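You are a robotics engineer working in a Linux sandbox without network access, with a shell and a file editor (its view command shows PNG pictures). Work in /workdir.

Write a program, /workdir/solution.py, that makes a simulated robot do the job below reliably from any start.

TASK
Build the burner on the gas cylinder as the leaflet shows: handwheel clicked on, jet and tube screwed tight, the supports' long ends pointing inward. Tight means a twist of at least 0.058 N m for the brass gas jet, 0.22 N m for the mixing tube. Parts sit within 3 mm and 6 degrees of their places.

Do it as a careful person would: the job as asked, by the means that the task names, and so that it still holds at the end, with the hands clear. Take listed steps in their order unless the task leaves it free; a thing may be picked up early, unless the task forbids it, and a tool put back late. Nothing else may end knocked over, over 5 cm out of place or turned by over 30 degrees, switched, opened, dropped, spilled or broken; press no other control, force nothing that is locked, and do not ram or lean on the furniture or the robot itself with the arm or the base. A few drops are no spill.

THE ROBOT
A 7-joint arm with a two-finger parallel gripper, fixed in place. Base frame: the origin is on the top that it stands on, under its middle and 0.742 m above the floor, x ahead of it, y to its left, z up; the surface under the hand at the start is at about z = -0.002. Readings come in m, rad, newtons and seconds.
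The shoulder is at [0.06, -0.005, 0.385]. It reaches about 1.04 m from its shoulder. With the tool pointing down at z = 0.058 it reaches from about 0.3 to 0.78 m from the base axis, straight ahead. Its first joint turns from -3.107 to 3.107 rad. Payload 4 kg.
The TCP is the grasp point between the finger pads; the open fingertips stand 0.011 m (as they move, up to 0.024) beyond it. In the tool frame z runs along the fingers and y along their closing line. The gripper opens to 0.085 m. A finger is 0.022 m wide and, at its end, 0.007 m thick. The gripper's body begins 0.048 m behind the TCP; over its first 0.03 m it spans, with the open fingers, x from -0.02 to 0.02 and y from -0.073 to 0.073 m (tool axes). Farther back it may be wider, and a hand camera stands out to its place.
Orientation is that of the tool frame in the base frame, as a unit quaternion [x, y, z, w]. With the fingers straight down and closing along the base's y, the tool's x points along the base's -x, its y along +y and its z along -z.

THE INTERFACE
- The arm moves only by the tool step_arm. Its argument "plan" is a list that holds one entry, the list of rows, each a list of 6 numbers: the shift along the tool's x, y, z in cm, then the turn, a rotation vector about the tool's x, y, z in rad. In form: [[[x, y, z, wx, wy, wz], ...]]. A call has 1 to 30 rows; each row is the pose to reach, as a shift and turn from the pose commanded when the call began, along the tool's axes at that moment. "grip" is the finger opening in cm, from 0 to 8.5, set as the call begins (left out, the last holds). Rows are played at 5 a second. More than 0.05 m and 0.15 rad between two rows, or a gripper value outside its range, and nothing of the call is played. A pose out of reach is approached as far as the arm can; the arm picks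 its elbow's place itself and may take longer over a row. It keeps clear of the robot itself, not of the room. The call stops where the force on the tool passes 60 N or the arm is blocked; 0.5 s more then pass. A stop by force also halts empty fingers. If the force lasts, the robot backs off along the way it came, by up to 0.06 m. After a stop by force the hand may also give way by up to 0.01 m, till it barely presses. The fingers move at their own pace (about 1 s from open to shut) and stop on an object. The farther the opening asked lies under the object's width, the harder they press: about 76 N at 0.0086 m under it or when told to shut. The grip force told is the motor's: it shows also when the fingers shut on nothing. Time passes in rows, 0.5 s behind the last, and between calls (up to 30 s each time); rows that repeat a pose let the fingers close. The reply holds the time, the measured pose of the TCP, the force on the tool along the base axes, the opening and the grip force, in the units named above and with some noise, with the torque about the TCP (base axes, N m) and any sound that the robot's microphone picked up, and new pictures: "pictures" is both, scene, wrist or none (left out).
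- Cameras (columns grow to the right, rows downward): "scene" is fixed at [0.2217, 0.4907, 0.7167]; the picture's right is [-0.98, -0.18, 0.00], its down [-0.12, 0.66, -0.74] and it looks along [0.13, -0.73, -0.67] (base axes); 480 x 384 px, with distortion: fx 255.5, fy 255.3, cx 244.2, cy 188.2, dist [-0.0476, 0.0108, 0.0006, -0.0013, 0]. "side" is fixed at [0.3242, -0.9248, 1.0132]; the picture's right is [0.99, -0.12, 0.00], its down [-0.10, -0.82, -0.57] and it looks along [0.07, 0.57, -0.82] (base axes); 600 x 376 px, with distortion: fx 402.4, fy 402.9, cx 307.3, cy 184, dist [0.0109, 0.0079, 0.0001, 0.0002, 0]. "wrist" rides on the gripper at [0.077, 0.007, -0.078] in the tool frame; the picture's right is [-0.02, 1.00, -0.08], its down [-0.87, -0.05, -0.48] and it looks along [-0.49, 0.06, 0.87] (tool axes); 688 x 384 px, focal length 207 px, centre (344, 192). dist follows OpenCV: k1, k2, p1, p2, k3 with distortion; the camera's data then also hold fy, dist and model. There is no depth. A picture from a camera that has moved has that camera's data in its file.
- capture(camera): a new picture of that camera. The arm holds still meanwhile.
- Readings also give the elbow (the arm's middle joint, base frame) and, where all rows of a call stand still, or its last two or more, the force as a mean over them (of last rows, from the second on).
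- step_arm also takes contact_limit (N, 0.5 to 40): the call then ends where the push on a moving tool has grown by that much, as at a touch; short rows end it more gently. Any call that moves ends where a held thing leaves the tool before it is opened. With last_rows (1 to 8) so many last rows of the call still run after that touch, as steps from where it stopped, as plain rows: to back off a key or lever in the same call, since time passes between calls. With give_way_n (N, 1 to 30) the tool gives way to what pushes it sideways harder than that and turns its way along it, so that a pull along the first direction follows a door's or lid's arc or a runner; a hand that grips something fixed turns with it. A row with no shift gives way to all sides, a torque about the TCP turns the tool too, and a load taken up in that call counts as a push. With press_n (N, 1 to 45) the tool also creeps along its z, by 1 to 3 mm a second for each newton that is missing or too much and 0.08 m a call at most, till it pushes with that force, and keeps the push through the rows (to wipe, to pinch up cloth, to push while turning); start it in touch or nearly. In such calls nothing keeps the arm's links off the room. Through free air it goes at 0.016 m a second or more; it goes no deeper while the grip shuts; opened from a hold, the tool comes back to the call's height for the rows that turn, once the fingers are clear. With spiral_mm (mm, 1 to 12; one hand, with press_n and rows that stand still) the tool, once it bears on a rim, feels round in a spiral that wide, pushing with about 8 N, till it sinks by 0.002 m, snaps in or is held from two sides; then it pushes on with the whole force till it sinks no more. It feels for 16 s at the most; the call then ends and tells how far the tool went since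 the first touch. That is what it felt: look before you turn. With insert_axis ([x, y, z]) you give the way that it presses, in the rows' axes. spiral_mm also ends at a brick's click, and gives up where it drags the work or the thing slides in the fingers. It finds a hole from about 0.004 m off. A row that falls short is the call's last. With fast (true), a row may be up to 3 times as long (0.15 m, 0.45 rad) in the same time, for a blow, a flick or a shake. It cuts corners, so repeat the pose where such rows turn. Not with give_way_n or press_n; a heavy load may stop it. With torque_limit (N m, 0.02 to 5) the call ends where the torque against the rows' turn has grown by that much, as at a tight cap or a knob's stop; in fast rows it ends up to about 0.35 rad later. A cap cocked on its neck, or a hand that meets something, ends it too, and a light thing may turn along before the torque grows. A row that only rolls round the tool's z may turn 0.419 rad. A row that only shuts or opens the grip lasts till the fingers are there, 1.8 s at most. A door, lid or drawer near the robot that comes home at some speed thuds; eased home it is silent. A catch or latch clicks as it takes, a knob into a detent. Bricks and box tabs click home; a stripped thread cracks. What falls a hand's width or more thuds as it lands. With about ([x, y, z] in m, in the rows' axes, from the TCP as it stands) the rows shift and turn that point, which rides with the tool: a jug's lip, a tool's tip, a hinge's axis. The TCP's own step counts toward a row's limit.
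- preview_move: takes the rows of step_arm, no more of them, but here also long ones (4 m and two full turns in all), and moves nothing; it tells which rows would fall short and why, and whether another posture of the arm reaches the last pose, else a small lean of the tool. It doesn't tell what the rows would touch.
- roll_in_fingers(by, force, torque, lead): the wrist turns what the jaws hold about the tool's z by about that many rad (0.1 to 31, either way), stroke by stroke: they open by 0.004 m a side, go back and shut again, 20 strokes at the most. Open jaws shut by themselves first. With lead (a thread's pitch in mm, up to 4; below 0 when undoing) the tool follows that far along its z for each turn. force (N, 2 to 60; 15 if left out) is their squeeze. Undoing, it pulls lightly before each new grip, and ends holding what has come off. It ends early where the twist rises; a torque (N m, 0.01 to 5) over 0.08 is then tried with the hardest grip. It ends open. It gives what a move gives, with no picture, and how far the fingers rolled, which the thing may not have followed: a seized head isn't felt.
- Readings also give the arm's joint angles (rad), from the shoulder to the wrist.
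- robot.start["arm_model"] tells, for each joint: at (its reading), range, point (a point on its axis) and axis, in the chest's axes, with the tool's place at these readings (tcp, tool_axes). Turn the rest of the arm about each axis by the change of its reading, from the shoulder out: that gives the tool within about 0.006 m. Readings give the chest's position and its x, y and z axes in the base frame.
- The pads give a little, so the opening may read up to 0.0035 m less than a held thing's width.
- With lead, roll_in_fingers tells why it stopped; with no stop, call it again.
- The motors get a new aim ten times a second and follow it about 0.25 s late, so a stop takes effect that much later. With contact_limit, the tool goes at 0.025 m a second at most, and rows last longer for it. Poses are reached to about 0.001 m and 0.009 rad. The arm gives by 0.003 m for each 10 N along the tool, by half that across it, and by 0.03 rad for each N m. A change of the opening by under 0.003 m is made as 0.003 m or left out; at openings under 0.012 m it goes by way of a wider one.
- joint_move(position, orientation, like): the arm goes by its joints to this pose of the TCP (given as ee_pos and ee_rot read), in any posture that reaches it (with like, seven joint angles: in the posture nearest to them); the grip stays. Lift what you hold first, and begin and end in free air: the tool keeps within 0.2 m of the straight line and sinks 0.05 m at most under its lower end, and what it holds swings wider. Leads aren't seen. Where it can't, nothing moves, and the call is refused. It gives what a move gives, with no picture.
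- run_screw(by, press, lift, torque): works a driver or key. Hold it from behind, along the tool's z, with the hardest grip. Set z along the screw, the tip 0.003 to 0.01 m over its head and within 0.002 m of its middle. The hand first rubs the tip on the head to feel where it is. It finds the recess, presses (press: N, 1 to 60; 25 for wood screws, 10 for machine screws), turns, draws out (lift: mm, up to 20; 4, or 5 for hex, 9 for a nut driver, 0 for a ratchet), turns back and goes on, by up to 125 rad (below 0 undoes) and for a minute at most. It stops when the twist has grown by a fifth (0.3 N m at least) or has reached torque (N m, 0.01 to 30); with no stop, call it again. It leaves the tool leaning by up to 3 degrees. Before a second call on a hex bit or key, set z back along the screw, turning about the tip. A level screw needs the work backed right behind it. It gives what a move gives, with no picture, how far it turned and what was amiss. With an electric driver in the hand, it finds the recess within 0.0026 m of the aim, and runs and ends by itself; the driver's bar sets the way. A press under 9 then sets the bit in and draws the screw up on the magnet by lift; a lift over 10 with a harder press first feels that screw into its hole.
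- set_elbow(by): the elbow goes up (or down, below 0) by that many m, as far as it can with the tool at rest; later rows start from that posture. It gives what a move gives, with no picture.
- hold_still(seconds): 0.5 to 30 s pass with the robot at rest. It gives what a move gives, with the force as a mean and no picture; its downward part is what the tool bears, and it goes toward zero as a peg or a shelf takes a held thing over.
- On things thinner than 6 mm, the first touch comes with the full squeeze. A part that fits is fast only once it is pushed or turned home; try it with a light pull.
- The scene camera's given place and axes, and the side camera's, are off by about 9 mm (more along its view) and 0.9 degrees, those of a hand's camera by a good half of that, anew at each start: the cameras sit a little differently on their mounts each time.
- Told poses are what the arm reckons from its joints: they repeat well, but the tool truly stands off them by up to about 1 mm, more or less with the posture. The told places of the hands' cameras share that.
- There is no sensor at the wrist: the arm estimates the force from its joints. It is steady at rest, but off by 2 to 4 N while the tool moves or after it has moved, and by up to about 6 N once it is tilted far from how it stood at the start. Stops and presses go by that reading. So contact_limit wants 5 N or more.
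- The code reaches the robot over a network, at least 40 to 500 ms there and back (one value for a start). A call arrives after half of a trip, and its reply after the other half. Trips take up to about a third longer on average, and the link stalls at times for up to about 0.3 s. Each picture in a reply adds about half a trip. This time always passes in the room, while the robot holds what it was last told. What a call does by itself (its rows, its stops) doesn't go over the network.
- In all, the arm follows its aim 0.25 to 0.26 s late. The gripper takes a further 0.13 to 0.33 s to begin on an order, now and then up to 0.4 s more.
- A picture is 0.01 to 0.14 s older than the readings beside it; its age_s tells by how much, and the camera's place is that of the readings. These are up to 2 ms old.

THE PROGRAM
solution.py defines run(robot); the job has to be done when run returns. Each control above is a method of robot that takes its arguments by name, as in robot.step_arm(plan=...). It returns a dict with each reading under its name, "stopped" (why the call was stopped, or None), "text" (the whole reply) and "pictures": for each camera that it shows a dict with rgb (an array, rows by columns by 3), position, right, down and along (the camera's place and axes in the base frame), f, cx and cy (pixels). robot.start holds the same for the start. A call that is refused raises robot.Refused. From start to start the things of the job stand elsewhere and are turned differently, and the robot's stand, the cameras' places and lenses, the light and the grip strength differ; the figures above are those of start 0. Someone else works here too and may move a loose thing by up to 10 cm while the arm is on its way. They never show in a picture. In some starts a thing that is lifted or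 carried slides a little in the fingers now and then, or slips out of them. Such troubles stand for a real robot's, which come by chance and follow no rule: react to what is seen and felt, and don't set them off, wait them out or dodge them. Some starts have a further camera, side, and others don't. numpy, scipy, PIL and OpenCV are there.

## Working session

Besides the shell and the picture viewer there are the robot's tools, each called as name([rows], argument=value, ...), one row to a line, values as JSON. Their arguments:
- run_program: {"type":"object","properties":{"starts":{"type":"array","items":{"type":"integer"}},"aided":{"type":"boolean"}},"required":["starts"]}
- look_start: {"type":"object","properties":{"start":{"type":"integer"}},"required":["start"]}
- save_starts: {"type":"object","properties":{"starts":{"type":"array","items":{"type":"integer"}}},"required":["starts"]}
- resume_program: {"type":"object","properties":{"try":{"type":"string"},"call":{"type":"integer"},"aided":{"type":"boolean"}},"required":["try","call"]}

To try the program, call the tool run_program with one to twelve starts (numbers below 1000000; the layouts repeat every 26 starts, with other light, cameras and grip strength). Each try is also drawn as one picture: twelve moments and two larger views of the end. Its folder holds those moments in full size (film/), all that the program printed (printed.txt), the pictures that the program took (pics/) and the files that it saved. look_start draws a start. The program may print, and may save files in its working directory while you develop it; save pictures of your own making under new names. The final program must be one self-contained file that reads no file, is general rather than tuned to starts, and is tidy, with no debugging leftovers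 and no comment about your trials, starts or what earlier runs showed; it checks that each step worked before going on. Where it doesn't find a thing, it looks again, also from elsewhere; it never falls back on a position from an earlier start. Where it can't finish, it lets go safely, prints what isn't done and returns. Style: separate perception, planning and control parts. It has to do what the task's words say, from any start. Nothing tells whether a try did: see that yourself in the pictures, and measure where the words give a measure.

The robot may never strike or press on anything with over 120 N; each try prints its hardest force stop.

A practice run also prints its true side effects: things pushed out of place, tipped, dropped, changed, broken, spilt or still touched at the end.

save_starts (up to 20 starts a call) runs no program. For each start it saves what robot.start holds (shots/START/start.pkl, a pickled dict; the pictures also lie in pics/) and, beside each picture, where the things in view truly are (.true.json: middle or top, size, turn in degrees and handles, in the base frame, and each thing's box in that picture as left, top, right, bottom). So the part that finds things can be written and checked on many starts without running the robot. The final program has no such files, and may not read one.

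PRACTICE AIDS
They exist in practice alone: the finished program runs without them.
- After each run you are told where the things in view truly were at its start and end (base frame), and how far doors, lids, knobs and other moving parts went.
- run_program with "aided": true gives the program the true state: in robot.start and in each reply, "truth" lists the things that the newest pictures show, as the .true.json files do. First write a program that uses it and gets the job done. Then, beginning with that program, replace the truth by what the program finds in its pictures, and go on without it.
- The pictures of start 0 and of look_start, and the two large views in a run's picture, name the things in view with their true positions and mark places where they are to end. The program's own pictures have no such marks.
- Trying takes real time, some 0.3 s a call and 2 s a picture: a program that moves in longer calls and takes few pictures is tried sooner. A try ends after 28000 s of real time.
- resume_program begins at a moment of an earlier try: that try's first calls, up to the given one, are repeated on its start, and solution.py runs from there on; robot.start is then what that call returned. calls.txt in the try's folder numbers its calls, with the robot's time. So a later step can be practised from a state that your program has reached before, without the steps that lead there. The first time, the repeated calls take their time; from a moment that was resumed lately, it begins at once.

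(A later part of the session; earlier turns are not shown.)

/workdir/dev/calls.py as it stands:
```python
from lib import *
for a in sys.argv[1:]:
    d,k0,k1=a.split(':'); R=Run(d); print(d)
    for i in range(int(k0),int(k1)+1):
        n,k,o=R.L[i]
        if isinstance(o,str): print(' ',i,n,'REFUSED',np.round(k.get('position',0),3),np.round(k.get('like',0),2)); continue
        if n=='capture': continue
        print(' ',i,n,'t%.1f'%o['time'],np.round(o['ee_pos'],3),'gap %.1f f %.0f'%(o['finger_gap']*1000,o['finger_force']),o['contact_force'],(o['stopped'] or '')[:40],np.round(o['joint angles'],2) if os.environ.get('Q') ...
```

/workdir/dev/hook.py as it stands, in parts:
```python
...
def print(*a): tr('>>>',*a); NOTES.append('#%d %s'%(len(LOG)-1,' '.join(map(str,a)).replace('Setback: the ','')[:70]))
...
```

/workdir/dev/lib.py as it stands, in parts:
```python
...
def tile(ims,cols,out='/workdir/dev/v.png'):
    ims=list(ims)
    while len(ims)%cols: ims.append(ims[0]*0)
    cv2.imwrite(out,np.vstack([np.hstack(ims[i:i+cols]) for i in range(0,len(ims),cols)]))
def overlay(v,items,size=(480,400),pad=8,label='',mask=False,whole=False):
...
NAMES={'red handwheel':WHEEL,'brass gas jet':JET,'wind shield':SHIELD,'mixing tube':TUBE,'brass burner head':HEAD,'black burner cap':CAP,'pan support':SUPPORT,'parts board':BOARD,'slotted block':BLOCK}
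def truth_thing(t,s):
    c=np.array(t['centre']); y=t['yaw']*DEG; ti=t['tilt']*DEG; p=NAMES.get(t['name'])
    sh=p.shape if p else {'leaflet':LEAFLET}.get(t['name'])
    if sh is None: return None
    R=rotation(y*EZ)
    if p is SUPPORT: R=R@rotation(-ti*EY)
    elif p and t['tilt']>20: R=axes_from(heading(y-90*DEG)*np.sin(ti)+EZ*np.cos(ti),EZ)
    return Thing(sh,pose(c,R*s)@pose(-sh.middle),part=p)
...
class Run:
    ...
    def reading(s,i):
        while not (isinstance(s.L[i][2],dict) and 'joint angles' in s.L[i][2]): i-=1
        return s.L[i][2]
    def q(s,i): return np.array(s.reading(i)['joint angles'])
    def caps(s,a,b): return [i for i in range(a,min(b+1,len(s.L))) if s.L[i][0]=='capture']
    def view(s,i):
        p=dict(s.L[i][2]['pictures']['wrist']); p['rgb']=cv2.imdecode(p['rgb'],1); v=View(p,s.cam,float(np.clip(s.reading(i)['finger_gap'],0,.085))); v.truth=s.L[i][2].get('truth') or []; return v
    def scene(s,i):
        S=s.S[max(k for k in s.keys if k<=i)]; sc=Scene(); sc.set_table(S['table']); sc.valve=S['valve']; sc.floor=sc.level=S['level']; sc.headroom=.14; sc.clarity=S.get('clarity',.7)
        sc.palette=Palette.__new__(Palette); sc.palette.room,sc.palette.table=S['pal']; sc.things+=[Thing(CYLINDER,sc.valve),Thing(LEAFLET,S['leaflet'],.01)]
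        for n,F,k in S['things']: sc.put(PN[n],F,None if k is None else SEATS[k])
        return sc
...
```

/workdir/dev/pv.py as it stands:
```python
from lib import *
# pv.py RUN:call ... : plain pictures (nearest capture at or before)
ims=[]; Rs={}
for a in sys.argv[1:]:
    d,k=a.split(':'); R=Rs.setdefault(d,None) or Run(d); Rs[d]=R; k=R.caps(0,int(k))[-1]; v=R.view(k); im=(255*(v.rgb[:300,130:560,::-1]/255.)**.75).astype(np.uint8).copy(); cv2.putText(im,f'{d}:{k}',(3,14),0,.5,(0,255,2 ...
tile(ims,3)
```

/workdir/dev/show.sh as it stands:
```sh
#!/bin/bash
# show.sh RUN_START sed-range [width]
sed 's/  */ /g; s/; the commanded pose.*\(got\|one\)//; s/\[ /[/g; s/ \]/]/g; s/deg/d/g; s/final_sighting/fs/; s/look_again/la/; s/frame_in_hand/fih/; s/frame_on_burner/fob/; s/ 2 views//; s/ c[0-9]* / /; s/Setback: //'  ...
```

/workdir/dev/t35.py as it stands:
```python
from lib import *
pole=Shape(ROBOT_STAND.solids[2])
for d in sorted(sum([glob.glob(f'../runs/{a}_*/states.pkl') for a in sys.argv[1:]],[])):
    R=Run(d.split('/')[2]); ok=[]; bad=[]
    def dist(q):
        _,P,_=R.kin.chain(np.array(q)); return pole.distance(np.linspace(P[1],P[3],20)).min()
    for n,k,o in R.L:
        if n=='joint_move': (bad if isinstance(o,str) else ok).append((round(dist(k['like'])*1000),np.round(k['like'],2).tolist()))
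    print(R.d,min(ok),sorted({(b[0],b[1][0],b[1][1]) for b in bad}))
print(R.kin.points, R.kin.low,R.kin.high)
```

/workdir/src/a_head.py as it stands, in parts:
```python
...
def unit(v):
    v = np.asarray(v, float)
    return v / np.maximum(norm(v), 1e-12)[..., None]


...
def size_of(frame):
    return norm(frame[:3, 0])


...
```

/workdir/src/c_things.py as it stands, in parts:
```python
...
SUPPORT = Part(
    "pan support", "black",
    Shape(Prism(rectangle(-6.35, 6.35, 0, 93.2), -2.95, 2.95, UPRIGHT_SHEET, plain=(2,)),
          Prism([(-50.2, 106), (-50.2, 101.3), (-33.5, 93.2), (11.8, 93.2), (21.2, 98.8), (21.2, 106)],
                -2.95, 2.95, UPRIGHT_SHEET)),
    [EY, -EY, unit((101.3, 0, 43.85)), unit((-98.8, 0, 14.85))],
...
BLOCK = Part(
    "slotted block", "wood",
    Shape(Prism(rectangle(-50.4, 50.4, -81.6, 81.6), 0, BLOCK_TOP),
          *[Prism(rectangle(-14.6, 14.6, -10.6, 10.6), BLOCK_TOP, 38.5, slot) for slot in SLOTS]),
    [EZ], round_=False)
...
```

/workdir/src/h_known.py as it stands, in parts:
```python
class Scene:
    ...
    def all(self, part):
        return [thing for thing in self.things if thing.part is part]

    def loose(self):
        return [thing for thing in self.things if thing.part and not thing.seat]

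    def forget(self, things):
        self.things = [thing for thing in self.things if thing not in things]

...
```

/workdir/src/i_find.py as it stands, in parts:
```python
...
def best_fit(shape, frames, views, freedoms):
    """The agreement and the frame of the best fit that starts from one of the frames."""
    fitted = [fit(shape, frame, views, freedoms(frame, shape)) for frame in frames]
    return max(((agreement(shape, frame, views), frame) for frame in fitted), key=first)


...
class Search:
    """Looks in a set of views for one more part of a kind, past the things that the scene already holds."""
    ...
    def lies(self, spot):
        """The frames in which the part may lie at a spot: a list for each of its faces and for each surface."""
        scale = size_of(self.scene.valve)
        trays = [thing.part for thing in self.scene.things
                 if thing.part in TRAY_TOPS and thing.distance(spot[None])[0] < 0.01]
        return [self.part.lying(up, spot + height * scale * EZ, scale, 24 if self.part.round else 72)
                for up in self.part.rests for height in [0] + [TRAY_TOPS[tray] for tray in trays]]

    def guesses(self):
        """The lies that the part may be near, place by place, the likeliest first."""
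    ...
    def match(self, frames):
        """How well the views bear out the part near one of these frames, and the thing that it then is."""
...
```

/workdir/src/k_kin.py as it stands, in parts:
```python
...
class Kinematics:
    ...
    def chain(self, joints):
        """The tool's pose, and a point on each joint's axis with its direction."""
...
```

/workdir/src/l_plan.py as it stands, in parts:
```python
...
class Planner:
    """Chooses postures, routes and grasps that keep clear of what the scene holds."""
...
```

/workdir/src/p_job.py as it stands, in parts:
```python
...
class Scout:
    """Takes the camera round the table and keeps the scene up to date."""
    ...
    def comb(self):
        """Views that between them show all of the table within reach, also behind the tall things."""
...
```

run_program(starts=[78,80,81,84,86,87,88,94,95,97,98,99], aided=true)

```text
start 78: the program ran to its end; ended at 942 s after 371 calls; force stops 0; side effects: none; picture: runs/025_start78/film.png
truly, at the start (base frame, m): wind shield middle [0.615, -0.287, 0.011], turned -41.0 degrees; brass burner head middle [0.506, -0.12, 0.012], turned 146.0 degrees; black burner cap middle [0.39, -0.586, 0.007], turned 8.0 degrees; pan support middle [0.281, -0.108, 0.064], turned -42.0 degrees; pan support middle [0.32, -0.065, 0.064], turned -42.0 degrees; pan support middle [0.359, -0.022, 0.064], turned -42.0 degrees; red handwheel middle [0.351, -0.469, 0.026], turned 151.0 degrees; mixing tube middle [0.672, -0.495, 0.012], turned -152.0 degrees; leaflet middle [0.447, 0.156, 0.128], turned -59.0 degrees; slotted block middle [0.327, -0.072, 0.018], turned -42.0 degrees
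truly, at the end (base frame, m): wind shield middle [0.383, -0.217, 0.195], turned -51.0 degrees; brass burner head middle [0.383, -0.217, 0.238], turned 61.0 degrees; black burner cap middle [0.384, -0.217, 0.254], turned 28.0 degrees; pan support middle [0.44, -0.177, 0.221], turned 35.0 degrees; pan support middle [0.389, -0.285, 0.221], turned -85.0 degrees; pan support middle [0.319, -0.188, 0.222], turned 155.0 degrees; red handwheel middle [0.294, -0.278, 0.161], turned -55.0 degrees; mixing tube middle [0.383, -0.216, 0.211], turned -49.0 degrees; leaflet middle [0.447, 0.156, 0.128], turned -59.0 degrees; slotted block middle [0.327, -0.072, 0.018], turned -42.0 degrees
t942 c109 #335 pan support doesn't sit in its place.; #368 The burner is built. 2

start 80: the program ran to its end; ended at 874 s after 334 calls; force stops 0; side effects: none; picture: runs/025_start80/film.png
truly, at the start (base frame, m): wind shield middle [0.31, 0.019, 0.005], turned 3.0 degrees; brass burner head middle [0.176, -0.327, 0.006], turned -17.0 degrees; black burner cap middle [0.205, -0.189, 0.0], turned 91.0 degrees; pan support middle [0.41, -0.668, 0.059], turned 92.0 degrees; pan support middle [0.352, -0.671, 0.059], turned 92.0 degrees; pan support middle [0.293, -0.673, 0.059], turned 92.0 degrees; red handwheel middle [0.548, -0.248, 0.019], turned -83.0 degrees; brass gas jet middle [0.446, -0.298, -0.001], turned 33.0 degrees; mixing tube middle [0.486, -0.119, 0.006], turned -125.0 degrees
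truly, at the end (base frame, m): wind shield middle [0.309, -0.411, 0.19], turned -73.0 degrees; brass burner head middle [0.31, -0.411, 0.234], turned 70.0 degrees; black burner cap middle [0.31, -0.411, 0.251], turned 73.0 degrees; pan support middle [0.24, -0.407, 0.217], turned 177.0 degrees; pan support middle [0.348, -0.352, 0.217], turned 57.0 degrees; pan support middle [0.341, -0.473, 0.217], turned -62.0 degrees; red handwheel middle [0.42, -0.416, 0.156], turned 87.0 degrees; brass gas jet middle [0.31, -0.41, 0.202], turned -152.0 degrees; mixing tube middle [0.31, -0.41, 0.208], turned -132.0 degrees
t874 c115 #333 The burner is built. 1

start 81: the program ran to its end; ended at 1098 s after 390 calls; force stops 0; side effects: none; picture: runs/025_start81/film.png
truly, at the start (base frame, m): wind shield middle [0.373, 0.484, 0.006], turned 163.0 degrees; brass burner head middle [0.56, 0.317, 0.007], turned 143.0 degrees; black burner cap middle [0.643, 0.518, 0.001], turned -140.0 degrees; pan support middle [-0.005, 0.292, 0.061], turned -11.0 degrees; pan support middle [0.006, 0.35, 0.061], turned -11.0 degrees; pan support middle [0.017, 0.409, 0.061], turned -11.0 degrees; red handwheel middle [0.467, 0.218, 0.021], turned 166.0 degrees; brass gas jet middle [0.589, 0.194, 0.0], turned -146.0 degrees; mixing tube middle [0.628, 0.377, 0.007], turned 18.0 degrees
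truly, at the end (base frame, m): wind shield middle [0.236, 0.298, 0.194], turned -148.0 degrees; brass burner head middle [0.236, 0.299, 0.239], turned 176.0 degrees; black burner cap middle [0.236, 0.299, 0.255], turned 88.0 degrees; pan support middle [0.176, 0.26, 0.221], turned -148.0 degrees; pan support middle [0.232, 0.369, 0.222], turned 92.0 degrees; pan support middle [0.298, 0.266, 0.221], turned -28.0 degrees; red handwheel middle [0.24, 0.187, 0.159], turned 2.0 degrees; brass gas jet middle [0.236, 0.298, 0.206], turned 160.0 degrees; mixing tube middle [0.236, 0.298, 0.211], turned 65.0 degrees
t1098 c121 #73 gas jet isn't where it was.; #281 robot refused a move: it found no way there; nothing moved.; #295 robot refused a move: it found no way there; nothing moved.; #389 The burner is built. 5

start 84: the program ran to its end; ended at 1027 s after 351 calls; force stops 0; side effects: none; picture: runs/025_start84/film.png
truly, at the start (base frame, m): wind shield middle [0.431, 0.55, 0.005], turned -42.0 degrees; brass burner head middle [0.782, 0.312, 0.006], turned 169.0 degrees; black burner cap middle [0.497, -0.047, 0.0], turned 104.0 degrees; pan support middle [0.188, 0.141, 0.056], turned -10.0 degrees; pan support middle [0.198, 0.196, 0.056], turned -10.0 degrees; pan support middle [0.207, 0.251, 0.056], turned -10.0 degrees; red handwheel middle [0.636, 0.27, 0.019], turned 179.0 degrees; mixing tube middle [0.802, 0.416, 0.005], turned 170.0 degrees
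truly, at the end (base frame, m): wind shield middle [0.382, 0.278, 0.182], turned -54.0 degrees; brass burner head middle [0.382, 0.278, 0.224], turned 150.0 degrees; black burner cap middle [0.382, 0.279, 0.239], turned 149.0 degrees; pan support middle [0.325, 0.244, 0.208], turned -149.0 degrees; pan support middle [0.381, 0.345, 0.208], turned 91.0 degrees; pan support middle [0.439, 0.246, 0.208], turned -29.0 degrees; red handwheel middle [0.383, 0.173, 0.149], turned 1.0 degrees; mixing tube middle [0.382, 0.278, 0.198], turned 14.0 degrees
t1027 c103 #350 The burner is built. 1

start 86: the program ran to its end; ended at 1029 s after 377 calls; force stops 0; side effects: none; picture: runs/025_start86/film.png
truly, at the start (base frame, m): wind shield middle [0.537, 0.114, 0.012], turned -148.0 degrees; brass burner head middle [0.196, -0.262, 0.013], turned 11.0 degrees; black burner cap middle [0.505, -0.211, 0.007], turned -82.0 degrees; pan support middle [0.149, 0.393, 0.066], turned -85.0 degrees; pan support middle [0.208, 0.398, 0.066], turned -85.0 degrees; pan support middle [0.267, 0.404, 0.067], turned -85.0 degrees; red handwheel middle [0.242, -0.161, 0.027], turned -65.0 degrees; brass gas jet middle [0.161, -0.002, 0.006], turned -34.0 degrees; mixing tube middle [0.328, -0.058, 0.013], turned 151.0 degrees
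truly, at the end (base frame, m): wind shield middle [0.319, 0.148, 0.2], turned -89.0 degrees; brass burner head middle [0.318, 0.148, 0.245], turned 99.0 degrees; black burner cap middle [0.319, 0.148, 0.261], turned -24.0 degrees; pan support middle [0.281, 0.088, 0.228], turned -122.0 degrees; pan support middle [0.389, 0.146, 0.228], turned -2.0 degrees; pan support middle [0.285, 0.211, 0.228], turned 118.0 degrees; red handwheel middle [0.207, 0.152, 0.165], turned -92.0 degrees; brass gas jet middle [0.319, 0.148, 0.212], turned -75.0 degrees; mixing tube middle [0.319, 0.148, 0.218], turned -112.0 degrees
t1029 c146 #376 The burner is built. 1

start 87: the program ran to its end; ended at 880 s after 352 calls; force stops 0; side effects: none; picture: runs/025_start87/film.png
truly, at the start (base frame, m): wind shield middle [0.31, 0.06, 0.009], turned 163.0 degrees; brass burner head middle [0.373, 0.216, 0.01], turned -61.0 degrees; black burner cap middle [0.109, 0.267, 0.004], turned 99.0 degrees; pan support middle [0.597, -0.355, 0.063], turned 105.0 degrees; pan support middle [0.54, -0.37, 0.063], turned 105.0 degrees; pan support middle [0.484, -0.385, 0.063], turned 105.0 degrees; red handwheel middle [0.563, 0.186, 0.024], turned -115.0 degrees; brass gas jet middle [0.483, -0.048, 0.003], turned -179.0 degrees; mixing tube middle [0.235, 0.283, 0.01], turned 1.0 degrees
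truly, at the end (base frame, m): wind shield middle [0.376, -0.12, 0.193], turned 174.0 degrees; brass burner head middle [0.376, -0.12, 0.237], turned -109.0 degrees; black burner cap middle [0.375, -0.12, 0.253], turned 6.0 degrees; pan support middle [0.307, -0.135, 0.221], turned -168.0 degrees; pan support middle [0.397, -0.055, 0.22], turned 72.0 degrees; pan support middle [0.422, -0.172, 0.22], turned -48.0 degrees; red handwheel middle [0.483, -0.098, 0.159], turned 102.0 degrees; brass gas jet middle [0.376, -0.121, 0.205], turned 124.0 degrees; mixing tube middle [0.376, -0.121, 0.21], turned -169.0 degrees
t880 c95 #351 The burner is built. 1

start 88: the program ran to its end; ended at 1134 s after 424 calls; force stops 0; side effects: none; picture: runs/025_start88/film.png
truly, at the start (base frame, m): wind shield middle [0.46, -0.379, 0.01], turned -165.0 degrees; brass burner head middle [0.56, -0.586, 0.011], turned -69.0 degrees; black burner cap middle [0.298, -0.514, 0.006], turned -20.0 degrees; pan support middle [0.289, -0.085, 0.062], turned -78.0 degrees; pan support middle [0.344, -0.073, 0.062], turned -78.0 degrees; pan support middle [0.4, -0.073, 0.062], turned 93.0 degrees; red handwheel middle [0.127, -0.56, 0.025], turned 84.0 degrees; brass gas jet middle [0.154, -0.408, 0.005], turned 77.0 degrees; mixing tube middle [0.312, -0.622, 0.011], turned 158.0 degrees
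truly, at the end (base frame, m): wind shield middle [0.294, -0.373, 0.188], turned 146.0 degrees; brass burner head middle [0.294, -0.372, 0.23], turned 121.0 degrees; black burner cap middle [0.294, -0.373, 0.245], turned -25.0 degrees; pan support middle [0.36, -0.361, 0.214], turned 10.0 degrees; pan support middle [0.272, -0.436, 0.214], turned -110.0 degrees; pan support middle [0.251, -0.322, 0.214], turned 130.0 degrees; red handwheel middle [0.191, -0.391, 0.155], turned -80.0 degrees; brass gas jet middle [0.294, -0.372, 0.199], turned -78.0 degrees; mixing tube middle [0.294, -0.372, 0.204], turned 127.0 degrees
t1134 c165 #423 The burner is built. 1

start 94: the program ran to its end; ended at 984 s after 385 calls; force stops 0; side effects: none; picture: runs/025_start94/film.png
truly, at the start (base frame, m): wind shield middle [0.474, -0.256, 0.01], turned -13.0 degrees; brass burner head middle [0.462, -0.58, 0.011], turned -113.0 degrees; black burner cap middle [0.341, -0.743, 0.006], turned 24.0 degrees; pan support middle [0.192, -0.266, 0.063], turned -68.0 degrees; pan support middle [0.246, -0.244, 0.063], turned -68.0 degrees; pan support middle [0.3, -0.222, 0.063], turned -68.0 degrees; red handwheel middle [0.206, -0.692, 0.025], turned 114.0 degrees; brass gas jet middle [0.545, -0.572, 0.004], turned -36.0 degrees; mixing tube middle [0.43, -0.494, 0.011], turned -137.0 degrees
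truly, at the end (base frame, m): wind shield middle [0.314, -0.386, 0.194], turned -76.0 degrees; brass burner head middle [0.313, -0.385, 0.238], turned -117.0 degrees; black burner cap middle [0.313, -0.386, 0.254], turned 36.0 degrees; pan support middle [0.267, -0.333, 0.221], turned 131.0 degrees; pan support middle [0.38, -0.372, 0.221], turned 11.0 degrees; pan support middle [0.29, -0.452, 0.221], turned -109.0 degrees; red handwheel middle [0.206, -0.406, 0.16], turned -79.0 degrees; brass gas jet middle [0.313, -0.385, 0.206], turned 100.0 degrees; mixing tube middle [0.313, -0.385, 0.211], turned 145.0 degrees
t984 c114 #178 mixing tube isn't where it was.; #384 The burner is built. 2

start 95: the program ran to its end; ended at 1317 s after 431 calls; force stops 0; side effects: none; picture: runs/025_start95/film.png
truly, at the start (base frame, m): wind shield middle [0.596, 0.051, 0.003], turned 161.0 degrees; brass burner head middle [0.644, -0.156, 0.004], turned 166.0 degrees; black burner cap middle [0.619, 0.253, -0.001], turned -96.0 degrees; pan support middle [0.174, 0.231, 0.055], turned -31.0 degrees; pan support middle [0.203, 0.28, 0.055], turned -31.0 degrees; pan support middle [0.232, 0.328, 0.055], turned -31.0 degrees; red handwheel middle [0.473, -0.12, 0.017], turned 148.0 degrees; brass gas jet middle [0.238, 0.02, -0.002], turned 33.0 degrees; mixing tube middle [0.778, 0.022, 0.004], turned 94.0 degrees
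truly, at the end (base frame, m): wind shield middle [0.408, 0.131, 0.181], turned 159.0 degrees; brass burner head middle [0.407, 0.131, 0.223], turned -166.0 degrees; black burner cap middle [0.408, 0.131, 0.239], turned -113.0 degrees; pan support middle [0.341, 0.133, 0.207], turned 178.0 degrees; pan support middle [0.443, 0.187, 0.207], turned 58.0 degrees; pan support middle [0.439, 0.072, 0.207], turned -62.0 degrees; red handwheel middle [0.352, 0.041, 0.148], turned -32.0 degrees; brass gas jet middle [0.408, 0.131, 0.193], turned 13.0 degrees; mixing tube middle [0.408, 0.131, 0.198], turned 78.0 degrees
t1317 c664 #174 mixing tube isn't where it was.; #430 The burner is built. 2

start 97: the program ran to its end; ended at 1305 s after 408 calls; force stops 21, the hardest at 90 N; side effects: none; picture: runs/025_start97/film.png
truly, at the start (base frame, m): wind shield middle [0.169, 0.727, 0.005], turned -114.0 degrees; brass burner head middle [0.375, 0.393, 0.006], turned 33.0 degrees; black burner cap middle [0.424, 0.772, 0.001], turned -62.0 degrees; pan support middle [0.006, 0.26, 0.056], turned 16.0 degrees; pan support middle [-0.01, 0.314, 0.056], turned 16.0 degrees; pan support middle [-0.025, 0.368, 0.057], turned 17.0 degrees; red handwheel middle [0.426, 0.596, 0.019], turned -122.0 degrees; brass gas jet middle [0.29, 0.458, -0.001], turned 154.0 degrees; mixing tube middle [0.316, 0.582, 0.006], turned -154.0 degrees; parts board middle [0.41, 0.547, 0.005], turned 53.0 degrees
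truly, at the end (base frame, m): wind shield middle [0.169, 0.727, 0.005], turned -114.0 degrees; brass burner head middle [0.375, 0.393, 0.006], turned 33.0 degrees; black burner cap middle [0.424, 0.772, 0.001], turned -62.0 degrees; pan support middle [0.006, 0.26, 0.056], turned 16.0 degrees; pan support middle [-0.01, 0.314, 0.056], turned 16.0 degrees; pan support middle [-0.025, 0.368, 0.057], turned 17.0 degrees; red handwheel middle [0.212, 0.412, 0.15], turned 34.0 degrees; brass gas jet middle [0.219, 0.497, 0.127], turned -127.0 degrees; mixing tube middle [0.316, 0.582, 0.006], turned -154.0 degrees; parts board middle [0.41, 0.547, 0.005], turned 53.0 degrees
t1305 c659 #96 gas jet isn't in the fingers.; #163 gas jet doesn't sit in its place.; #183 gas jet doesn't sit in its place.; #407 Stopped: the gas jet couldn't be put on. Not done: gas jet, wind shiel 9

start 98: the program ran to its end; ended at 987 s after 372 calls; force stops 0; side effects: none; picture: runs/025_start98/film.png
truly, at the start (base frame, m): wind shield middle [0.779, -0.409, 0.01], turned -136.0 degrees; brass burner head middle [0.676, 0.012, 0.011], turned -128.0 degrees; black burner cap middle [0.903, -0.244, 0.006], turned 55.0 degrees; pan support middle [0.292, -0.02, 0.063], turned -13.0 degrees; pan support middle [0.305, 0.036, 0.062], turned -13.0 degrees; pan support middle [0.317, 0.091, 0.062], turned -13.0 degrees; red handwheel middle [0.55, -0.313, 0.025], turned 140.0 degrees; brass gas jet middle [0.784, -0.06, 0.005], turned 80.0 degrees; mixing tube middle [0.609, -0.151, 0.011], turned 98.0 degrees; parts board middle [0.511, -0.281, 0.01], turned -40.0 degrees
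truly, at the end (base frame, m): wind shield middle [0.543, -0.032, 0.19], turned -101.0 degrees; brass burner head middle [0.543, -0.033, 0.233], turned -137.0 degrees; black burner cap middle [0.543, -0.033, 0.248], turned -44.0 degrees; pan support middle [0.585, 0.02, 0.216], turned 51.0 degrees; pan support middle [0.567, -0.095, 0.216], turned -69.0 degrees; pan support middle [0.476, -0.022, 0.216], turned 171.0 degrees; red handwheel middle [0.476, -0.115, 0.157], turned -39.0 degrees; brass gas jet middle [0.542, -0.032, 0.202], turned -12.0 degrees; mixing tube middle [0.542, -0.032, 0.207], turned 35.0 degrees; parts board middle [0.511, -0.281, 0.01], turned -40.0 degrees
t987 c137 #371 The burner is built. 1

start 99: the program ran to its end; ended at 1573 s after 556 calls; force stops 0; side effects: none; picture: runs/025_start99/film.png
truly, at the start (base frame, m): wind shield middle [0.677, -0.036, 0.007], turned -105.0 degrees; brass burner head middle [0.473, -0.216, 0.008], turned -128.0 degrees; black burner cap middle [0.515, 0.098, 0.003], turned 72.0 degrees; pan support middle [0.184, 0.379, 0.059], turned -90.0 degrees; pan support middle [0.241, 0.379, 0.059], turned -90.0 degrees; pan support middle [0.298, 0.379, 0.059], turned -90.0 degrees; red handwheel middle [0.487, -0.084, 0.021], turned 155.0 degrees; brass gas jet middle [0.187, 0.233, 0.001], turned -103.0 degrees; mixing tube middle [0.546, -0.266, 0.008], turned -4.0 degrees
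truly, at the end (base frame, m): wind shield middle [0.307, 0.124, 0.187], turned 1.0 degrees; brass burner head middle [0.307, 0.124, 0.23], turned -79.0 degrees; black burner cap middle [0.307, 0.124, 0.246], turned 104.0 degrees; pan support middle [0.312, 0.056, 0.213], turned -85.0 degrees; pan support middle [0.246, 0.153, 0.213], turned 154.0 degrees; pan support middle [0.363, 0.162, 0.213], turned 34.0 degrees; red handwheel middle [0.219, 0.063, 0.154], turned -56.0 degrees; brass gas jet middle [0.307, 0.124, 0.199], turned 15.0 degrees; mixing tube middle [0.307, 0.124, 0.204], turned -108.0 degrees
t1573 c272 #98 gas jet isn't in the fingers.; #144 gas jet isn't in the fingers.; #303 mixing tube isn't where it was.; #555 The burner is built. 5
```

```bash
cd /workdir/dev && ./show.sh 025_97 '/= handwheel/,/^#19/p' 190 | head -40; python calls.py 025_97:90:96 | cut -c1-110; python pv.py 025_97:88 025_97:163 025_97:160
```

```text
#63 t164 do_step ===== handwheel
#69 t173 la gas jet ag 0.71 at [0.29 0.459 -0.001] moved [1.6 2.2 -1.4] 90.0d err [0.1 1.3 0.1] 0.2d
#69 t173 detour grip 1 cost 1.2 1.0 tilts [15, 0]
#69 t173 pick gas jet grip 1 cost 1.2 1.0 tilts [15, 0]
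#73 t202 fs ag 0.68 [0.2 -0. -0.2] 0.0d err [0.4 1.3 -0.1] 0.2d
#88 t237 la gas jet ag 0.69 at [0.559 0.432 -0.001] moved [-1.3 1.9 0.3] 0.4d err [-0.3 0.9 0.4] 0.4d
#88 t237 pick gas jet grip 0 cost 1.6 1.8 tilts [45, 45]
#93 t250 fs ag 0.69 [0.6 -0.2 0.1] 0.0d err [0.4 0.7 0.4] 0.4d
#96 t255 >>> the gas jet isn't in the fingers.
#104 t273 la gas jet ag 0.49 at [0.611 0.374 -0.001] moved [51.9 -58. -0.2] 164.6d err [0.7 0.9 -1.8] 77.7d
#109 t283 la gas jet ag 0.55 at [0.611 0.374 -0.001] moved [-0.1 0.2 0.2] 3.0d err [0.6 1.1 -1.6] 75.7d
#109 t283 detour grip 1 cost 1.2 1.0 tilts [12, 3]
#109 t283 pick gas jet grip 1 cost 1.2 1.0 tilts [12, 3]
#113 t310 fs ag 0.39 [0.1 -0.5 0.5] 0.0d err [0.7 0.5 -1.1] 75.7d
#127 t341 la gas jet ag 0.54 at [0.557 0.43 -0.001] moved [-3.3 -0.3 0.2] 39.5d err [-0.3 0.7 -1.7] 116.8d
#127 t341 pick gas jet grip 0 cost 1.2 3.3 tilts [27, 63]
#130 t353 fs ag 0.43 [1.6 0.7 -0.1] 0.0d err [1.2 1.4 -1.8] 116.8d
#137 t370 fih gap 13.6 ag 0.33>0.35 [-0.5 -0. -0.1] 0.1d err [-0.7 1.9 -0.8] 47.5d was err [-0.6 1.8 -1.2] 47.5d
#142 t376 step_arm stopped in row 7: TOUCH [-1.5, 2.2, -0.8]
#143 t391 step_arm the tool went since the first touch: [0.0068, -0.0076, -0.012] | stopped in row 10: it sank and bears again, or is held from two sides; the commanded [-5.5, 1.8, -0.6]
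#143 t391 press 8 N at [176.2 479.3 193.5]
#144 t392 insert True at [7.6 -6.6 -4.8] 2.5d F [-5.0, 0.9, -0.6]
#156 t424 roll_in_fingers fingers rolled: 0.0 | strokes: 2 | stopped: the twist at the wrist rose to the torque asked for [-1.2, 0.7, -0.2]
#163 t435 fob gas jet NONE err [-65.7 4. 66.2] 103.0d
#163 t435 >>> the gas jet doesn't sit in its place.
#168 t442 fob gas jet ag 0.42 [-0.1 0.7 1.5] 1.8d err [-65.8 4.8 67.7] 101.4d
#176 t466 roll_in_fingers fingers rolled: 0.0 | strokes: 2 | stopped: the twist at the wrist rose to the torque asked for [-1.9, 1.3, -0.9]
#183 t478 fob gas jet ag 0.61 [0.3 5.7 -2.6] 10.1d err [-65.4 9.8 63.6] 109.3d
#183 t478 >>> the gas jet doesn't sit in its place.
#188 t489 fob gas jet ag 0.51 [-5.5 2.4 -3.9] 10.8d err [-71.2 6.4 62.3] 113.1d
#188 t489 pick gas jet grip 0 cost 0.9 1.0 tilts [16, 27]
#191 t511 fs ag 0.42 [3.1 -0.8 -0.8] 0.0d err [-68.1 5.7 61.5] 113.1d
025_97
  90 joint_move t245.2 [0.581 0.399 0.153] gap 27.6 f 0 [-0.9, 2.3, -2.7]  
  91 joint_move t247.8 [0.527 0.4   0.254] gap 27.6 f 0 [0.9, 1.7, -3.4]  
  92 joint_move t249.9 [0.527 0.401 0.054] gap 27.6 f 0 [-1.8, 1.1, -0.9]  
  94 step_arm t252.4 [0.548 0.422 0.025] gap 27.6 f 0 [0.2, -0.8, 0.0]  
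  95 step_arm t253.8 [0.553 0.425 0.019] gap 27.6 f 0 [-0.7, 1.0, -0.6]  
  96 step_arm t255.2 [0.553 0.425 0.019] gap 0.0 f 56 [-0.7, 0.9, -0.7]  
```

View /workdir/dev/v.png

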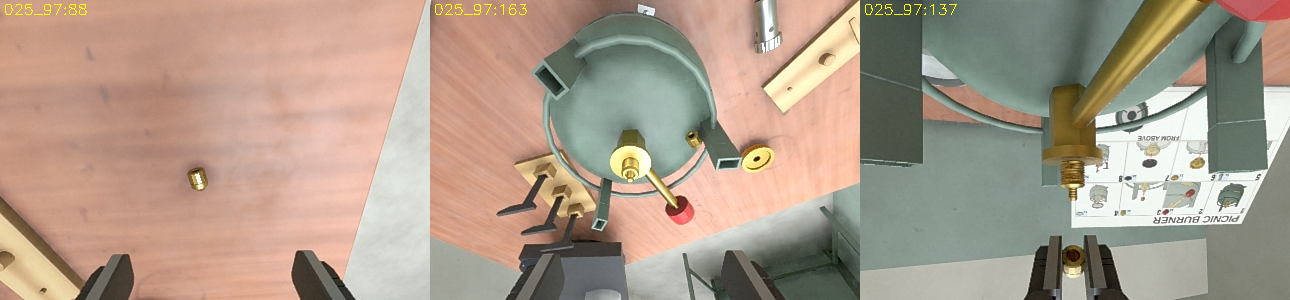

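```bash
cd /workdir/dev && cat > t37.py <<'EOF'
from lib import *
ims=[]
for a in sys.argv[1:]:
    d,k,pn=a.split(':'); R=Run(d); k=int(k); sc=R.scene(k); P=globals()[pn]; V=[R.view(i) for i in R.caps(0,k)[-2:]]
    old=[t for t in sc.loose() if t.part is P]; sc.forget(old); T=[t for t in V[-1].truth if NAMES.get(t['name']) is P][0]
    s=Search(sc,V,P); ms=[s.match(l) for l in s.lies(np.r_[T['centre'][:2],sc.level])]; m=max(ms,key=first)[1]
    tt=truth_thing(T,size_of(sc.valve)); ft=best_fit(P.shape,[tt.frame],V,resting_moves)
    print(a,T['centre'],T['yaw'],T['tilt'],T['size'],[(round(x[0],2),x[1] and np.round(unit(x[1].frame[:3,2]),1)) for x in ms],'true',unit(tt.frame[:3,2]).round(1),'%.2f'%ft[0])
    for v in V: ims+= [overlay(v,[(P.shape,m.frame)],(200,200),pad=8,label=a),overlay(v,[(P.shape,ft[1])],(200,200),pad=8,label='true')]
tile(ims,4)
EOF
python t37.py 025_97:104:JET 025_97:127:JET; grep -h "look_again" ../runs/02[135]*/trace.txt | grep -v support | awk '{n=$NF; sub("deg","",n); if (n+0>10) print FILENAME,$1,$5,$6,$10,$NF}' | head -20
```

```text
025_97:104:JET [0.61, 0.373, 0.001] 47.0 136 [0.014, 0.013, 0.017] [(np.float64(0.57), array([0.9, 0.5, 0. ])), (np.float64(0.42), array([0., 0., 1.])), (np.float64(0.45), array([ 0.,  0., -1.]))] true [ 0.5 -0.5 -0.7] 0.38
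025_97:127:JET [0.557, 0.429, 0.001] -136.0 136 [0.014, 0.013, 0.017] [(np.float64(0.64), array([-0.1, -1. ,  0. ])), (np.float64(0.53), array([0., 0., 1.])), (np.float64(0.47), array([ 0.,  0., -1.]))] true [-0.5  0.5 -0.7] 0.36
- #89 gas jet 0.53 84.3deg
- #260 burner head 0.64 180.0deg
- #277 burner head 0.64 179.9deg
- #104 gas jet 0.49 77.7deg
- #109 gas jet 0.55 75.7deg
- #127 gas jet 0.54 116.8deg
- #334 gas jet 0.24 166.9deg
```

View /workdir/dev/v.png

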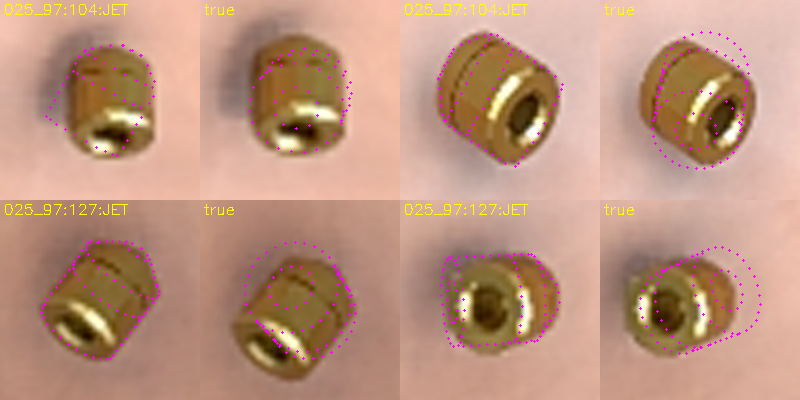

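```bash
cd /workdir/dev && grep -l "burner head 2 views ag 0.64.*1[78][09]\.[09]deg$\|gas jet.*166.9deg$" ../runs/02[135]*/trace.txt; ./show.sh 025_99 '/= handwheel/,/= mixing/p' 140 | grep -v "fs ag\|detour\|roll_in\|TOUCH"; echo; ./show.sh 025_78 '/^#32[0-9]/,/^#34[0-5]/p' 140; echo; ./show.sh 025_81 '/^#26[0-9]/,/^#31/p' 120 | grep -v REFUSED; Q=1 python calls.py 025_81:273:281 | grep -B1 REF | cut -c1-150|tail -4; python t35.py 025 | grep start81
```

```text
../runs/023_start66/trace.txt
../runs/025_start97/trace.txt
#62 t164 do_step ===== handwheel
#68 t178 la gas jet ag 0.66 at [0.187 0.232 0.002] moved [-1.2 1.5 -1.2] 90.0d err [0.3 -1.1 1.] 0.9d
#68 t178 pick gas jet grip 1 cost 1.8 1.0 tilts [15, 0]
#89 t240 la gas jet ag 0.65 at [0.35 -0.391 0.002] moved [0.1 -0.7 0.2] 2.8d err [-0.9 0.3 1.] 2.8d
#89 t240 pick gas jet grip 0 cost 1.7 2.3 tilts [36, 54]
#98 t263 joint_move heard: thud | stopped: the held thing left the tool [2.1, 0.4, 2.1]
#98 t263 >>> the gas jet isn't in the fingers.
#127 t356 take_stock shi[0.68 -0.04] blo[0.24 0.37] sup[0.3 0.38] sup[0.24 0.38] sup[0.18 0.38] boa[0.44 -0.06] cap[0.51 0.1] hea[0.47 -0.22
#134 t380 la gas jet ag 0.64 at [0.372 -0.415 0.003] moved [-0. -0.4 0.] 0.0d err [-1.7 0.2 0.3] 0.0d
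#134 t380 pick gas jet grip 0 cost 0.7 0.3 tilts [9, 9]
#144 t411 joint_move heard: thud | stopped: the held thing left the tool [1.1, 0.6, 0.9]
#144 t411 >>> the gas jet isn't in the fingers.
#182 t546 take_stock shi[0.68 -0.04] blo[0.24 0.37] sup[0.24 0.38] sup[0.3 0.38] sup[0.18 0.38] boa[0.44 -0.06] cap[0.51 0.1] hea[0.47 -0.22
#193 t597 la gas jet ag 0.40 at [0.4 0.086 0.002] moved [-2. 1.5 -1.4] 90.0d err [-0.2 -0.2 0.8] 1.0d
#193 t597 pick gas jet grip 5 cost 3.3 3.4 tilts [45, 45]
#214 t654 la gas jet ag 0.62 at [0.348 -0.39 0.002] moved [-1.8 -0.3 0.] 3.2d err [-1.8 0.7 0.8] 1.2d
#214 t654 pick gas jet grip 0 cost 1.2 3.1 tilts [27, 63]
#226 t686 fih gap 14.0 ag 0.41>0.56 [0.4 0. 0.3] 0.0d err [0. -0.9 -0.] 0.3d was err [0.1 -0.9 0.4] 0.3d
#232 t694 insert True at [0.5 -0.5 0.3] 0.2d F [1.2, -3.2, 3.6]
#249 t799 fob gas jet ag 0.65 [-0.2 0.1 0.7] 1.6d err [-0.6 -0.6 0.4] 1.6d
#249 t799 do_step ===== gas jet
#253 t807 la wind shield ag 0.80 at [0.676 -0.037 0.007] moved [0.2 0.3 0.] 0.0d err [-0.9 -0.9 0.4] 0.0d
#253 t807 pick wind shield grip 0 cost 0.1 0.1 tilts [0, 0]
#263 t829 fih gap 4.7 ag 0.17>0.77 [0.6 0.5 2.3] 1.2d err [-0.9 -0.2 -0.] 0.8d was err [-1.4 -0.9 2.3] 0.4d
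#269 t838 insert True at [-0.1 -0.2 -0.1] 0.3d F [1.6, 0.6, 0.5]
#276 t851 fob wind shield ag 0.85 [-0.1 0.3 -0.3] 0.3d err [-0.6 -0.4 0.6] 0.3d
#276 t851 do_step ===== wind shield
#280 t857 la mixing tube ag 0.51 at [0.544 -0.266 0.009] moved [1.5 -0.4 -0.1] 3.6d err [-1.6 -0.2 0.7] 0.0d
#280 t857 pick mixing tube grip 0 cost 0.5 0.4 tilts [5, 5]
#298 t901 la mixing tube ag 0.50 at [0.349 -0.39 0.009] moved [-0.8 -0.2 0.] 0.4d err [-1.8 0.8 0.7] 0.4d
#298 t901 pick mixing tube grip 0 cost 1.3 2.7 tilts [31, 63]
#303 t913 fs NONE err [-39.8 68.8 0.7] 1.6d
#303 t913 >>> the mixing tube isn't where it was.
#310 t930 la mixing tube ag 0.48 at [0.388 -0.458 0.009] moved [38.4 -68.1 0.] 1.2d err [-1.3 0.7 0.7] 0.4d
#314 t939 la mixing tube ag 0.48 at [0.388 -0.459 0.009] moved [0.5 -0.2 0.] 0.9d err [-0.9 0.4 0.7] 0.5d
#314 t939 pick mixing tube grip 0 cost 2.2 1.4 tilts [49, 45]
#327 t975 fih gap 22.7 ag 0.43>0.64 [0.5 -0.2 0.6] 0.3d err [0.9 0.1 0.8] 0.3d was err [1. 0. 1.5] 0.6d
#333 t991 step_arm the tool went since the first touch: [0.001, 0.0006, -0.005] | stopped in row 10: it sank and bears again, or is held fro
#333 t991 press 8 N at [320.1 132.6 227.5]
#334 t992 insert True at [1.1 0.5 0.6] 0.7d F [0.5, -0.1, -3.6]
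#352 t1148 fob mixing tube ag 0.68 [-0.2 0.4 0.2] 0.5d err [-0.7 -0.3 0.6] 0.5d
#352 t1148 do_step ===== mixing tube

#323 t868 fih gap 6.0 ag 0.41>0.59 [-0.2 -0.1 -0.2] 0.3d err [0.4 0.4 0.] 0.6d was err [0.5 0.1 -0.1] 0.8d
#328 t875 step_arm stopped in row 16: TOUCH [-1.9, 0.6, 0.7]
#328 t875 insert True at [0. -0. 1.] 0.1d F [-1.9, 0.6, 0.7]
#335 t887 fob pan support ag 0.50 [-1.8 -2.8 0.7] 0.9d err [-1.2 -1. -0.7] 1.2d
#335 t887 >>> the pan support doesn't sit in its place.
#340 t894 fob pan support ag 0.58 [-0.7 -2.3 0.8] 1.3d err [-0.1 -0.6 -0.6] 2.0d

#262 t825 step_arm stopped in row 17: TOUCH [-1.0, -0.7, 0.7]
#262 t825 insert True at [0. -0.3 0.4] 0.3d F [-1.0, -0.7, 0.7]
#269 t838 fob pan support ag 0.68 [-1.4 0.9 0.2] 2.4d err [0.5 0.3 0.1] 0.5d
#269 t838 do_step ===== pan support
#274 t847 la pan support ag 0.64 at [0.006 0.351 0.06] moved [-0.2 -0.7 -0.6] 0.5d err [0. 0.8 -1.] 0.1d
#274 t847 pick pan support grip 0 cost 0.2 0.1 tilts [3, 0]
#281 t862 >>> the robot refused a move: it found no way there; nothing moved.
#287 t872 la pan support ag 0.61 at [0.006 0.351 0.06] moved [0.2 -0.1 0.1] 0.2d err [0.2 0.7 -1.] 0.3d
#287 t872 pick pan support grip 0 cost 0.3 0.1 tilts [3, 0]
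#295 t886 >>> the robot refused a move: it found no way there; nothing moved.
#302 t900 la pan support ag 0.62 at [0.006 0.351 0.061] moved [-0.1 0.7 0.7] 0.4d err [0.1 1.3 -0.3] 0.7d
#302 t900 pick pan support grip 0 cost 0.5 0.8 tilts [3, 0]
#308 t914 >>> the robot refused a move: it found no way there; nothing moved.
#315 t936 la pan support ag 0.66 at [0.006 0.351 0.061] moved [0.3 -0.2 -0.1] 0.4d err [0.4 1.1 -0.3] 0.3d
  278 joint_move REFUSED [0.015 0.349 0.166] [1.74 0.51 0.   2.13 0.1  0.52 1.13]
--
  280 joint_move t861.8 [0.016 0.36  0.167] gap 19.4 f 0 [-1.9, 1.1, 0.0]  [ 1.72  0.55 -0.01  2.05  0.09  0.61  1.18]
  281 joint_move REFUSED [0.015 0.349 0.166] [1.74 0.51 0.   2.13 0.1  0.52 1.13]
025_start81 (-23, [0.23, 1.48, 0.0, 0.51, -0.68, 1.41, 2.04]) [(-15, 1.26, 0.64), (-12, 1.74, 0.51), (-6, 1.12, 0.03)]
```

```bash
cd /workdir/dev && ./show.sh 023_66 '/^#214/,/= burner head/p' 140 | grep -v "detour\|roll_in\|TOUCH"; python t37.py 023_66:260:HEAD 023_66:277:HEAD; ls ../runs/025_start78; grep -o "^#[0-9]* t[0-9]* c[0-9]* [a-z_]* [a-zA-Z]* [a-z0-9]*" ../runs/025_start95/trace.txt | awk '{c=substr($3,2); if (c-p>25) print $0, c-p; p=c}'
```

```text
#214 t715 joint_move heard: thud | stopped: the held thing left the tool [-0.1, 1.1, 1.6]
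#214 t715 >>> the burner head isn't in the fingers.
#231 t747 take_stock blo[0.06 0.31] sup[0.07 0.37] sup[0.06 0.31] sup[0.04 0.25] boa[0.4 0.04] cap[0.48 0.18] hea[0.18 0.28]
#239 t782 la burner head ag 0.61 at [0.181 0.284 0.009] moved [0.1 0.2 0.5] 0.0d err [-0.1 -0.2 0.] 0.0d
#239 t782 pick burner head grip 1 cost 2.0 2.8 tilts [36, 54]
#242 t809 fs ag 0.64 [-0.2 -0.1 -0.1] 0.0d err [-0.3 -0.3 -0.1] 0.0d
#260 t851 la burner head ag 0.64 at [0.655 -0.07 0.023] moved [-5.1 0.2 -0.3] 0.0d err [-0.1 0.2 -0.3] 180.0d
#260 t851 pick burner head grip 0 cost 0.3 0.3 tilts [0, 0]
#263 t869 fs ag 0.59 [-0. 0.1 -0.1] 0.0d err [-0.2 0.3 -0.4] 180.0d
#277 t899 la burner head ag 0.64 at [0.659 -0.07 0.023] moved [-1.1 0.2 -0.5] 0.1d err [-0.1 0.2 -0.5] 179.9d
#277 t899 pick burner head grip 0 cost 1.6 1.4 tilts [45, 45]
#282 t911 fs ag 0.69 [-0.1 -0.1 -0.] 0.0d err [-0.2 0.1 -0.5] 179.9d
#291 t932 fih gap 55.2 ag 0.57>0.63 [-0.4 0.2 0.1] 0.4d err [-0.5 -0.2 -0.3] 0.4d was err [-0.7 0.2 -0.5] 0.2d
#297 t940 insert True at [-0. 0.3 0.3] 0.5d F [-0.9, 0.3, 1.1]
#304 t951 fob burner head ag 0.77 [0.3 0.4 0.4] 0.1d err [-0.4 0.2 0.] 0.1d
#304 t951 do_step ===== burner head
023_66:260:HEAD [0.655, -0.07, 0.023] 180.0 90 [0.057, 0.057, 0.028] [(np.float64(0.38), array([0., 0., 1.])), (np.float64(0.72), array([-0., -1.,  0.])), (np.float64(0.33), array([ 0.,  0., -1.]))] true [0. 1. 0.] 0.30
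023_66:277:HEAD [0.659, -0.07, 0.023] 90.0 90 [0.057, 0.057, 0.028] [(np.float64(0.35), array([0., 0., 1.])), (np.float64(0.71), array([-1.,  0.,  0.])), (np.float64(0.27), array([ 0.,  0., -1.]))] true [1. 0. 0.] 0.28
calls.txt
film
film.png
log.pkl
pics
printed.txt
solution.py
states.pkl
trace.txt
#60 t249 c426 survey valve  426
#392 t1250 c660 look_again pan support 148
```

View /workdir/dev/v.png

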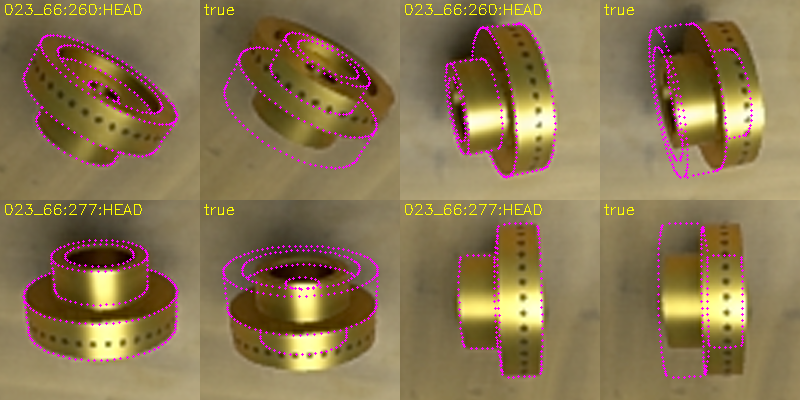

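```bash
cd /workdir/dev && python - <<'EOF'
from lib import *
R=Run('025_95'); t=0
for i,(n,k,o) in enumerate(R.L):
    if isinstance(o,dict) and o.get('time'):
        if o['time']-t>22 and n!='roll_in_fingers': print(i,n,round(o['time']-t),np.round(R.reading(i-1)['ee_pos'],2),np.round(R.reading(i)['ee_pos'],2))
        t=o['time']
EOF
./show.sh 025_95 '1,4p' 220; grep -n "c[0-9]* " ../runs/025_start95/trace.txt | sed -n '1,3p' | cut -c1-40;  grep -B3 "^#392" ../runs/025_start95/trace.txt | cut -c1-150
```

```text
33 joint_move 37 [0.38 0.15 0.27] [ 0.41 -0.05  0.29]
46 joint_move 33 [0.29 0.14 0.25] [ 0.08 -0.13  0.3 ]
53 joint_move 34 [0.71 0.29 0.33] [0.05 0.41 0.37]
56 joint_move 32 [0.05 0.41 0.25] [0.22 0.62 0.37]
61 joint_move 32 [0.13 0.69 0.33] [0.13 0.67 0.57]
373 joint_move 33 [0.11 0.65 0.33] [0.05 0.41 0.25]
379 joint_move 32 [ 0.13 -0.15  0.33] [ 0.23 -0.15  0.37]
#32 t67 take_stock shi[0.6 0.05] blo[0.21 0.28] sup[0.2 0.28] sup[0.23 0.33] boa[0.43 -0.09] han[0.47 -0.12] cap[0.62 0.25] hea[0.64 -0.16] tub[0.78 0.02] jet[0.24 0.02]
#60 t249 take_stock shi[0.6 0.05] blo[0.21 0.28] sup[0.2 0.28] sup[0.23 0.33] boa[0.43 -0.09] han[0.47 -0.12] cap[0.62 0.25] hea[0.64 -0.15] tub[0.78 0.02] jet[0.24 0.02]
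#60 t249 survey valve [0.408 0.131 0.169] 0.968 level -8.6
#67 t292 la handwheel ag 0.59 at [0.473 -0.12 0.017] moved [0.7 -0. -0.3] 1.1d err [0.1 0.3 0.5] 0.7d
1:#32 t67 c60 take_stock shi[0.6  0.05] 
2:#60 t249 c426 take_stock shi[0.6  0.05
3:#60 t249 c426 survey valve [0.408 0.13
#347 t1080 c512 frame_on_burner pan support ag 0.49 [-0.4 -1.2  0.2] 2.7deg err [ 0.3  0.4 -0.2] 0.5deg
#347 t1080 c512 do_step ===== pan support
#384 t1213 c655 take_stock blo[0.21 0.27] sup[0.17 0.23] boa[ 0.43 -0.09]
#392 t1250 c660 look_again pan support 2 views ag 0.63 at [0.174 0.232 0.055] moved [0.  0.5 0.7] 0.2deg err [0.3 0.6 0.4] 0.6deg
#392 t1250 c661 pick pan support grip 0 cost 1.2 0.2 tilts [21, 18]
```

```bash
cd /workdir/dev && cat > t38.py <<'EOF'
from lib import *
import cProfile,pstats
R=Run('025_95'); sc=R.scene(60); V=[R.view(k) for k in R.caps(2,32)[:10]]
s=Search(sc,V,SUPPORT); print(sc.all(BLOCK)[0].frame[:3,3],[t.frame[:3,3] for t in sc.all(SUPPORT)], [t for v in V for t in v.truth if 'block' in t['name']][:1])
lies=next(s.guesses()); print([(round(m[0],2),m[1] and m[1].frame[:3,3]) for m in map(s.match,lies)])
class FA:
    camera=R.cam; joints=R.q(347); hold=None; gap=.085
    def open(s,g): pass
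    def swing(s,q): s.joints=q
    def look(s):
        v=copy.copy(V[0]); v.tool=R.kin.chain(s.joints)[0]; return v
sco=Scout(FA(),Planner(R.kin,sc),sc)
pr=cProfile.Profile(); pr.enable(); vs=sco.comb(); pr.disable(); print(len(vs))
pstats.Stats(pr).sort_stats('cumtime').print_stats(12)
EOF
python t38.py | cut -c1-230 | grep -v "^$"
```

```text
[ 0.212  0.275 -0.009] [array([0.217, 0.272, 0.004]), array([0.246, 0.32 , 0.005])] [{'name': 'slotted block', 'centre': [0.211, 0.275, 0.01], 'size': [0.098, 0.159, 0.038], 'yaw': -31.0, 'tilt': 0, 'foot_top_z': [-0.009, 0.028]}]
[(0.0, None), (np.float64(0.34), array([0.19 , 0.222, 0.004])), (0.0, None)]
13
         223841873 function calls (223837667 primitive calls) in 406.533 seconds
   Ordered by: cumulative time
   List reduced from 292 to 12 due to restriction <12>
   ncalls  tottime  percall  cumtime  percall filename:lineno(function)
        1    0.000    0.000  406.533  406.533 /workdir/src/p_job.py:61(comb)
       14    0.002    0.000  406.444   29.032 /workdir/src/p_job.py:26(view_of)
       29    0.000    0.000  386.760   13.337 /workdir/src/p_job.py:19(travel)
       29    0.002    0.000  386.760   13.337 /workdir/src/l_plan.py:144(route)
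       63    0.326    0.005  386.019    6.127 /workdir/src/l_plan.py:50(shortest_way)
   249573    2.062    0.000  383.325    0.002 /workdir/src/l_plan.py:149(roomy)
     4044    0.021    0.000  381.005    0.094 {built-in method builtins.next}
     4823    0.067    0.000  380.984    0.079 /workdir/src/l_plan.py:55(blocked)
    11147    0.167    0.000  380.775    0.034 {built-in method builtins.all}
   251294    3.447    0.000  357.340    0.001 /workdir/src/l_plan.py:118(room)
   251295   21.013    0.000  313.782    0.001 /workdir/src/h_known.py:35(distance)
   317628    0.608    0.000  202.545    0.001 /workdir/src/e_scene.py:16(distance)
```

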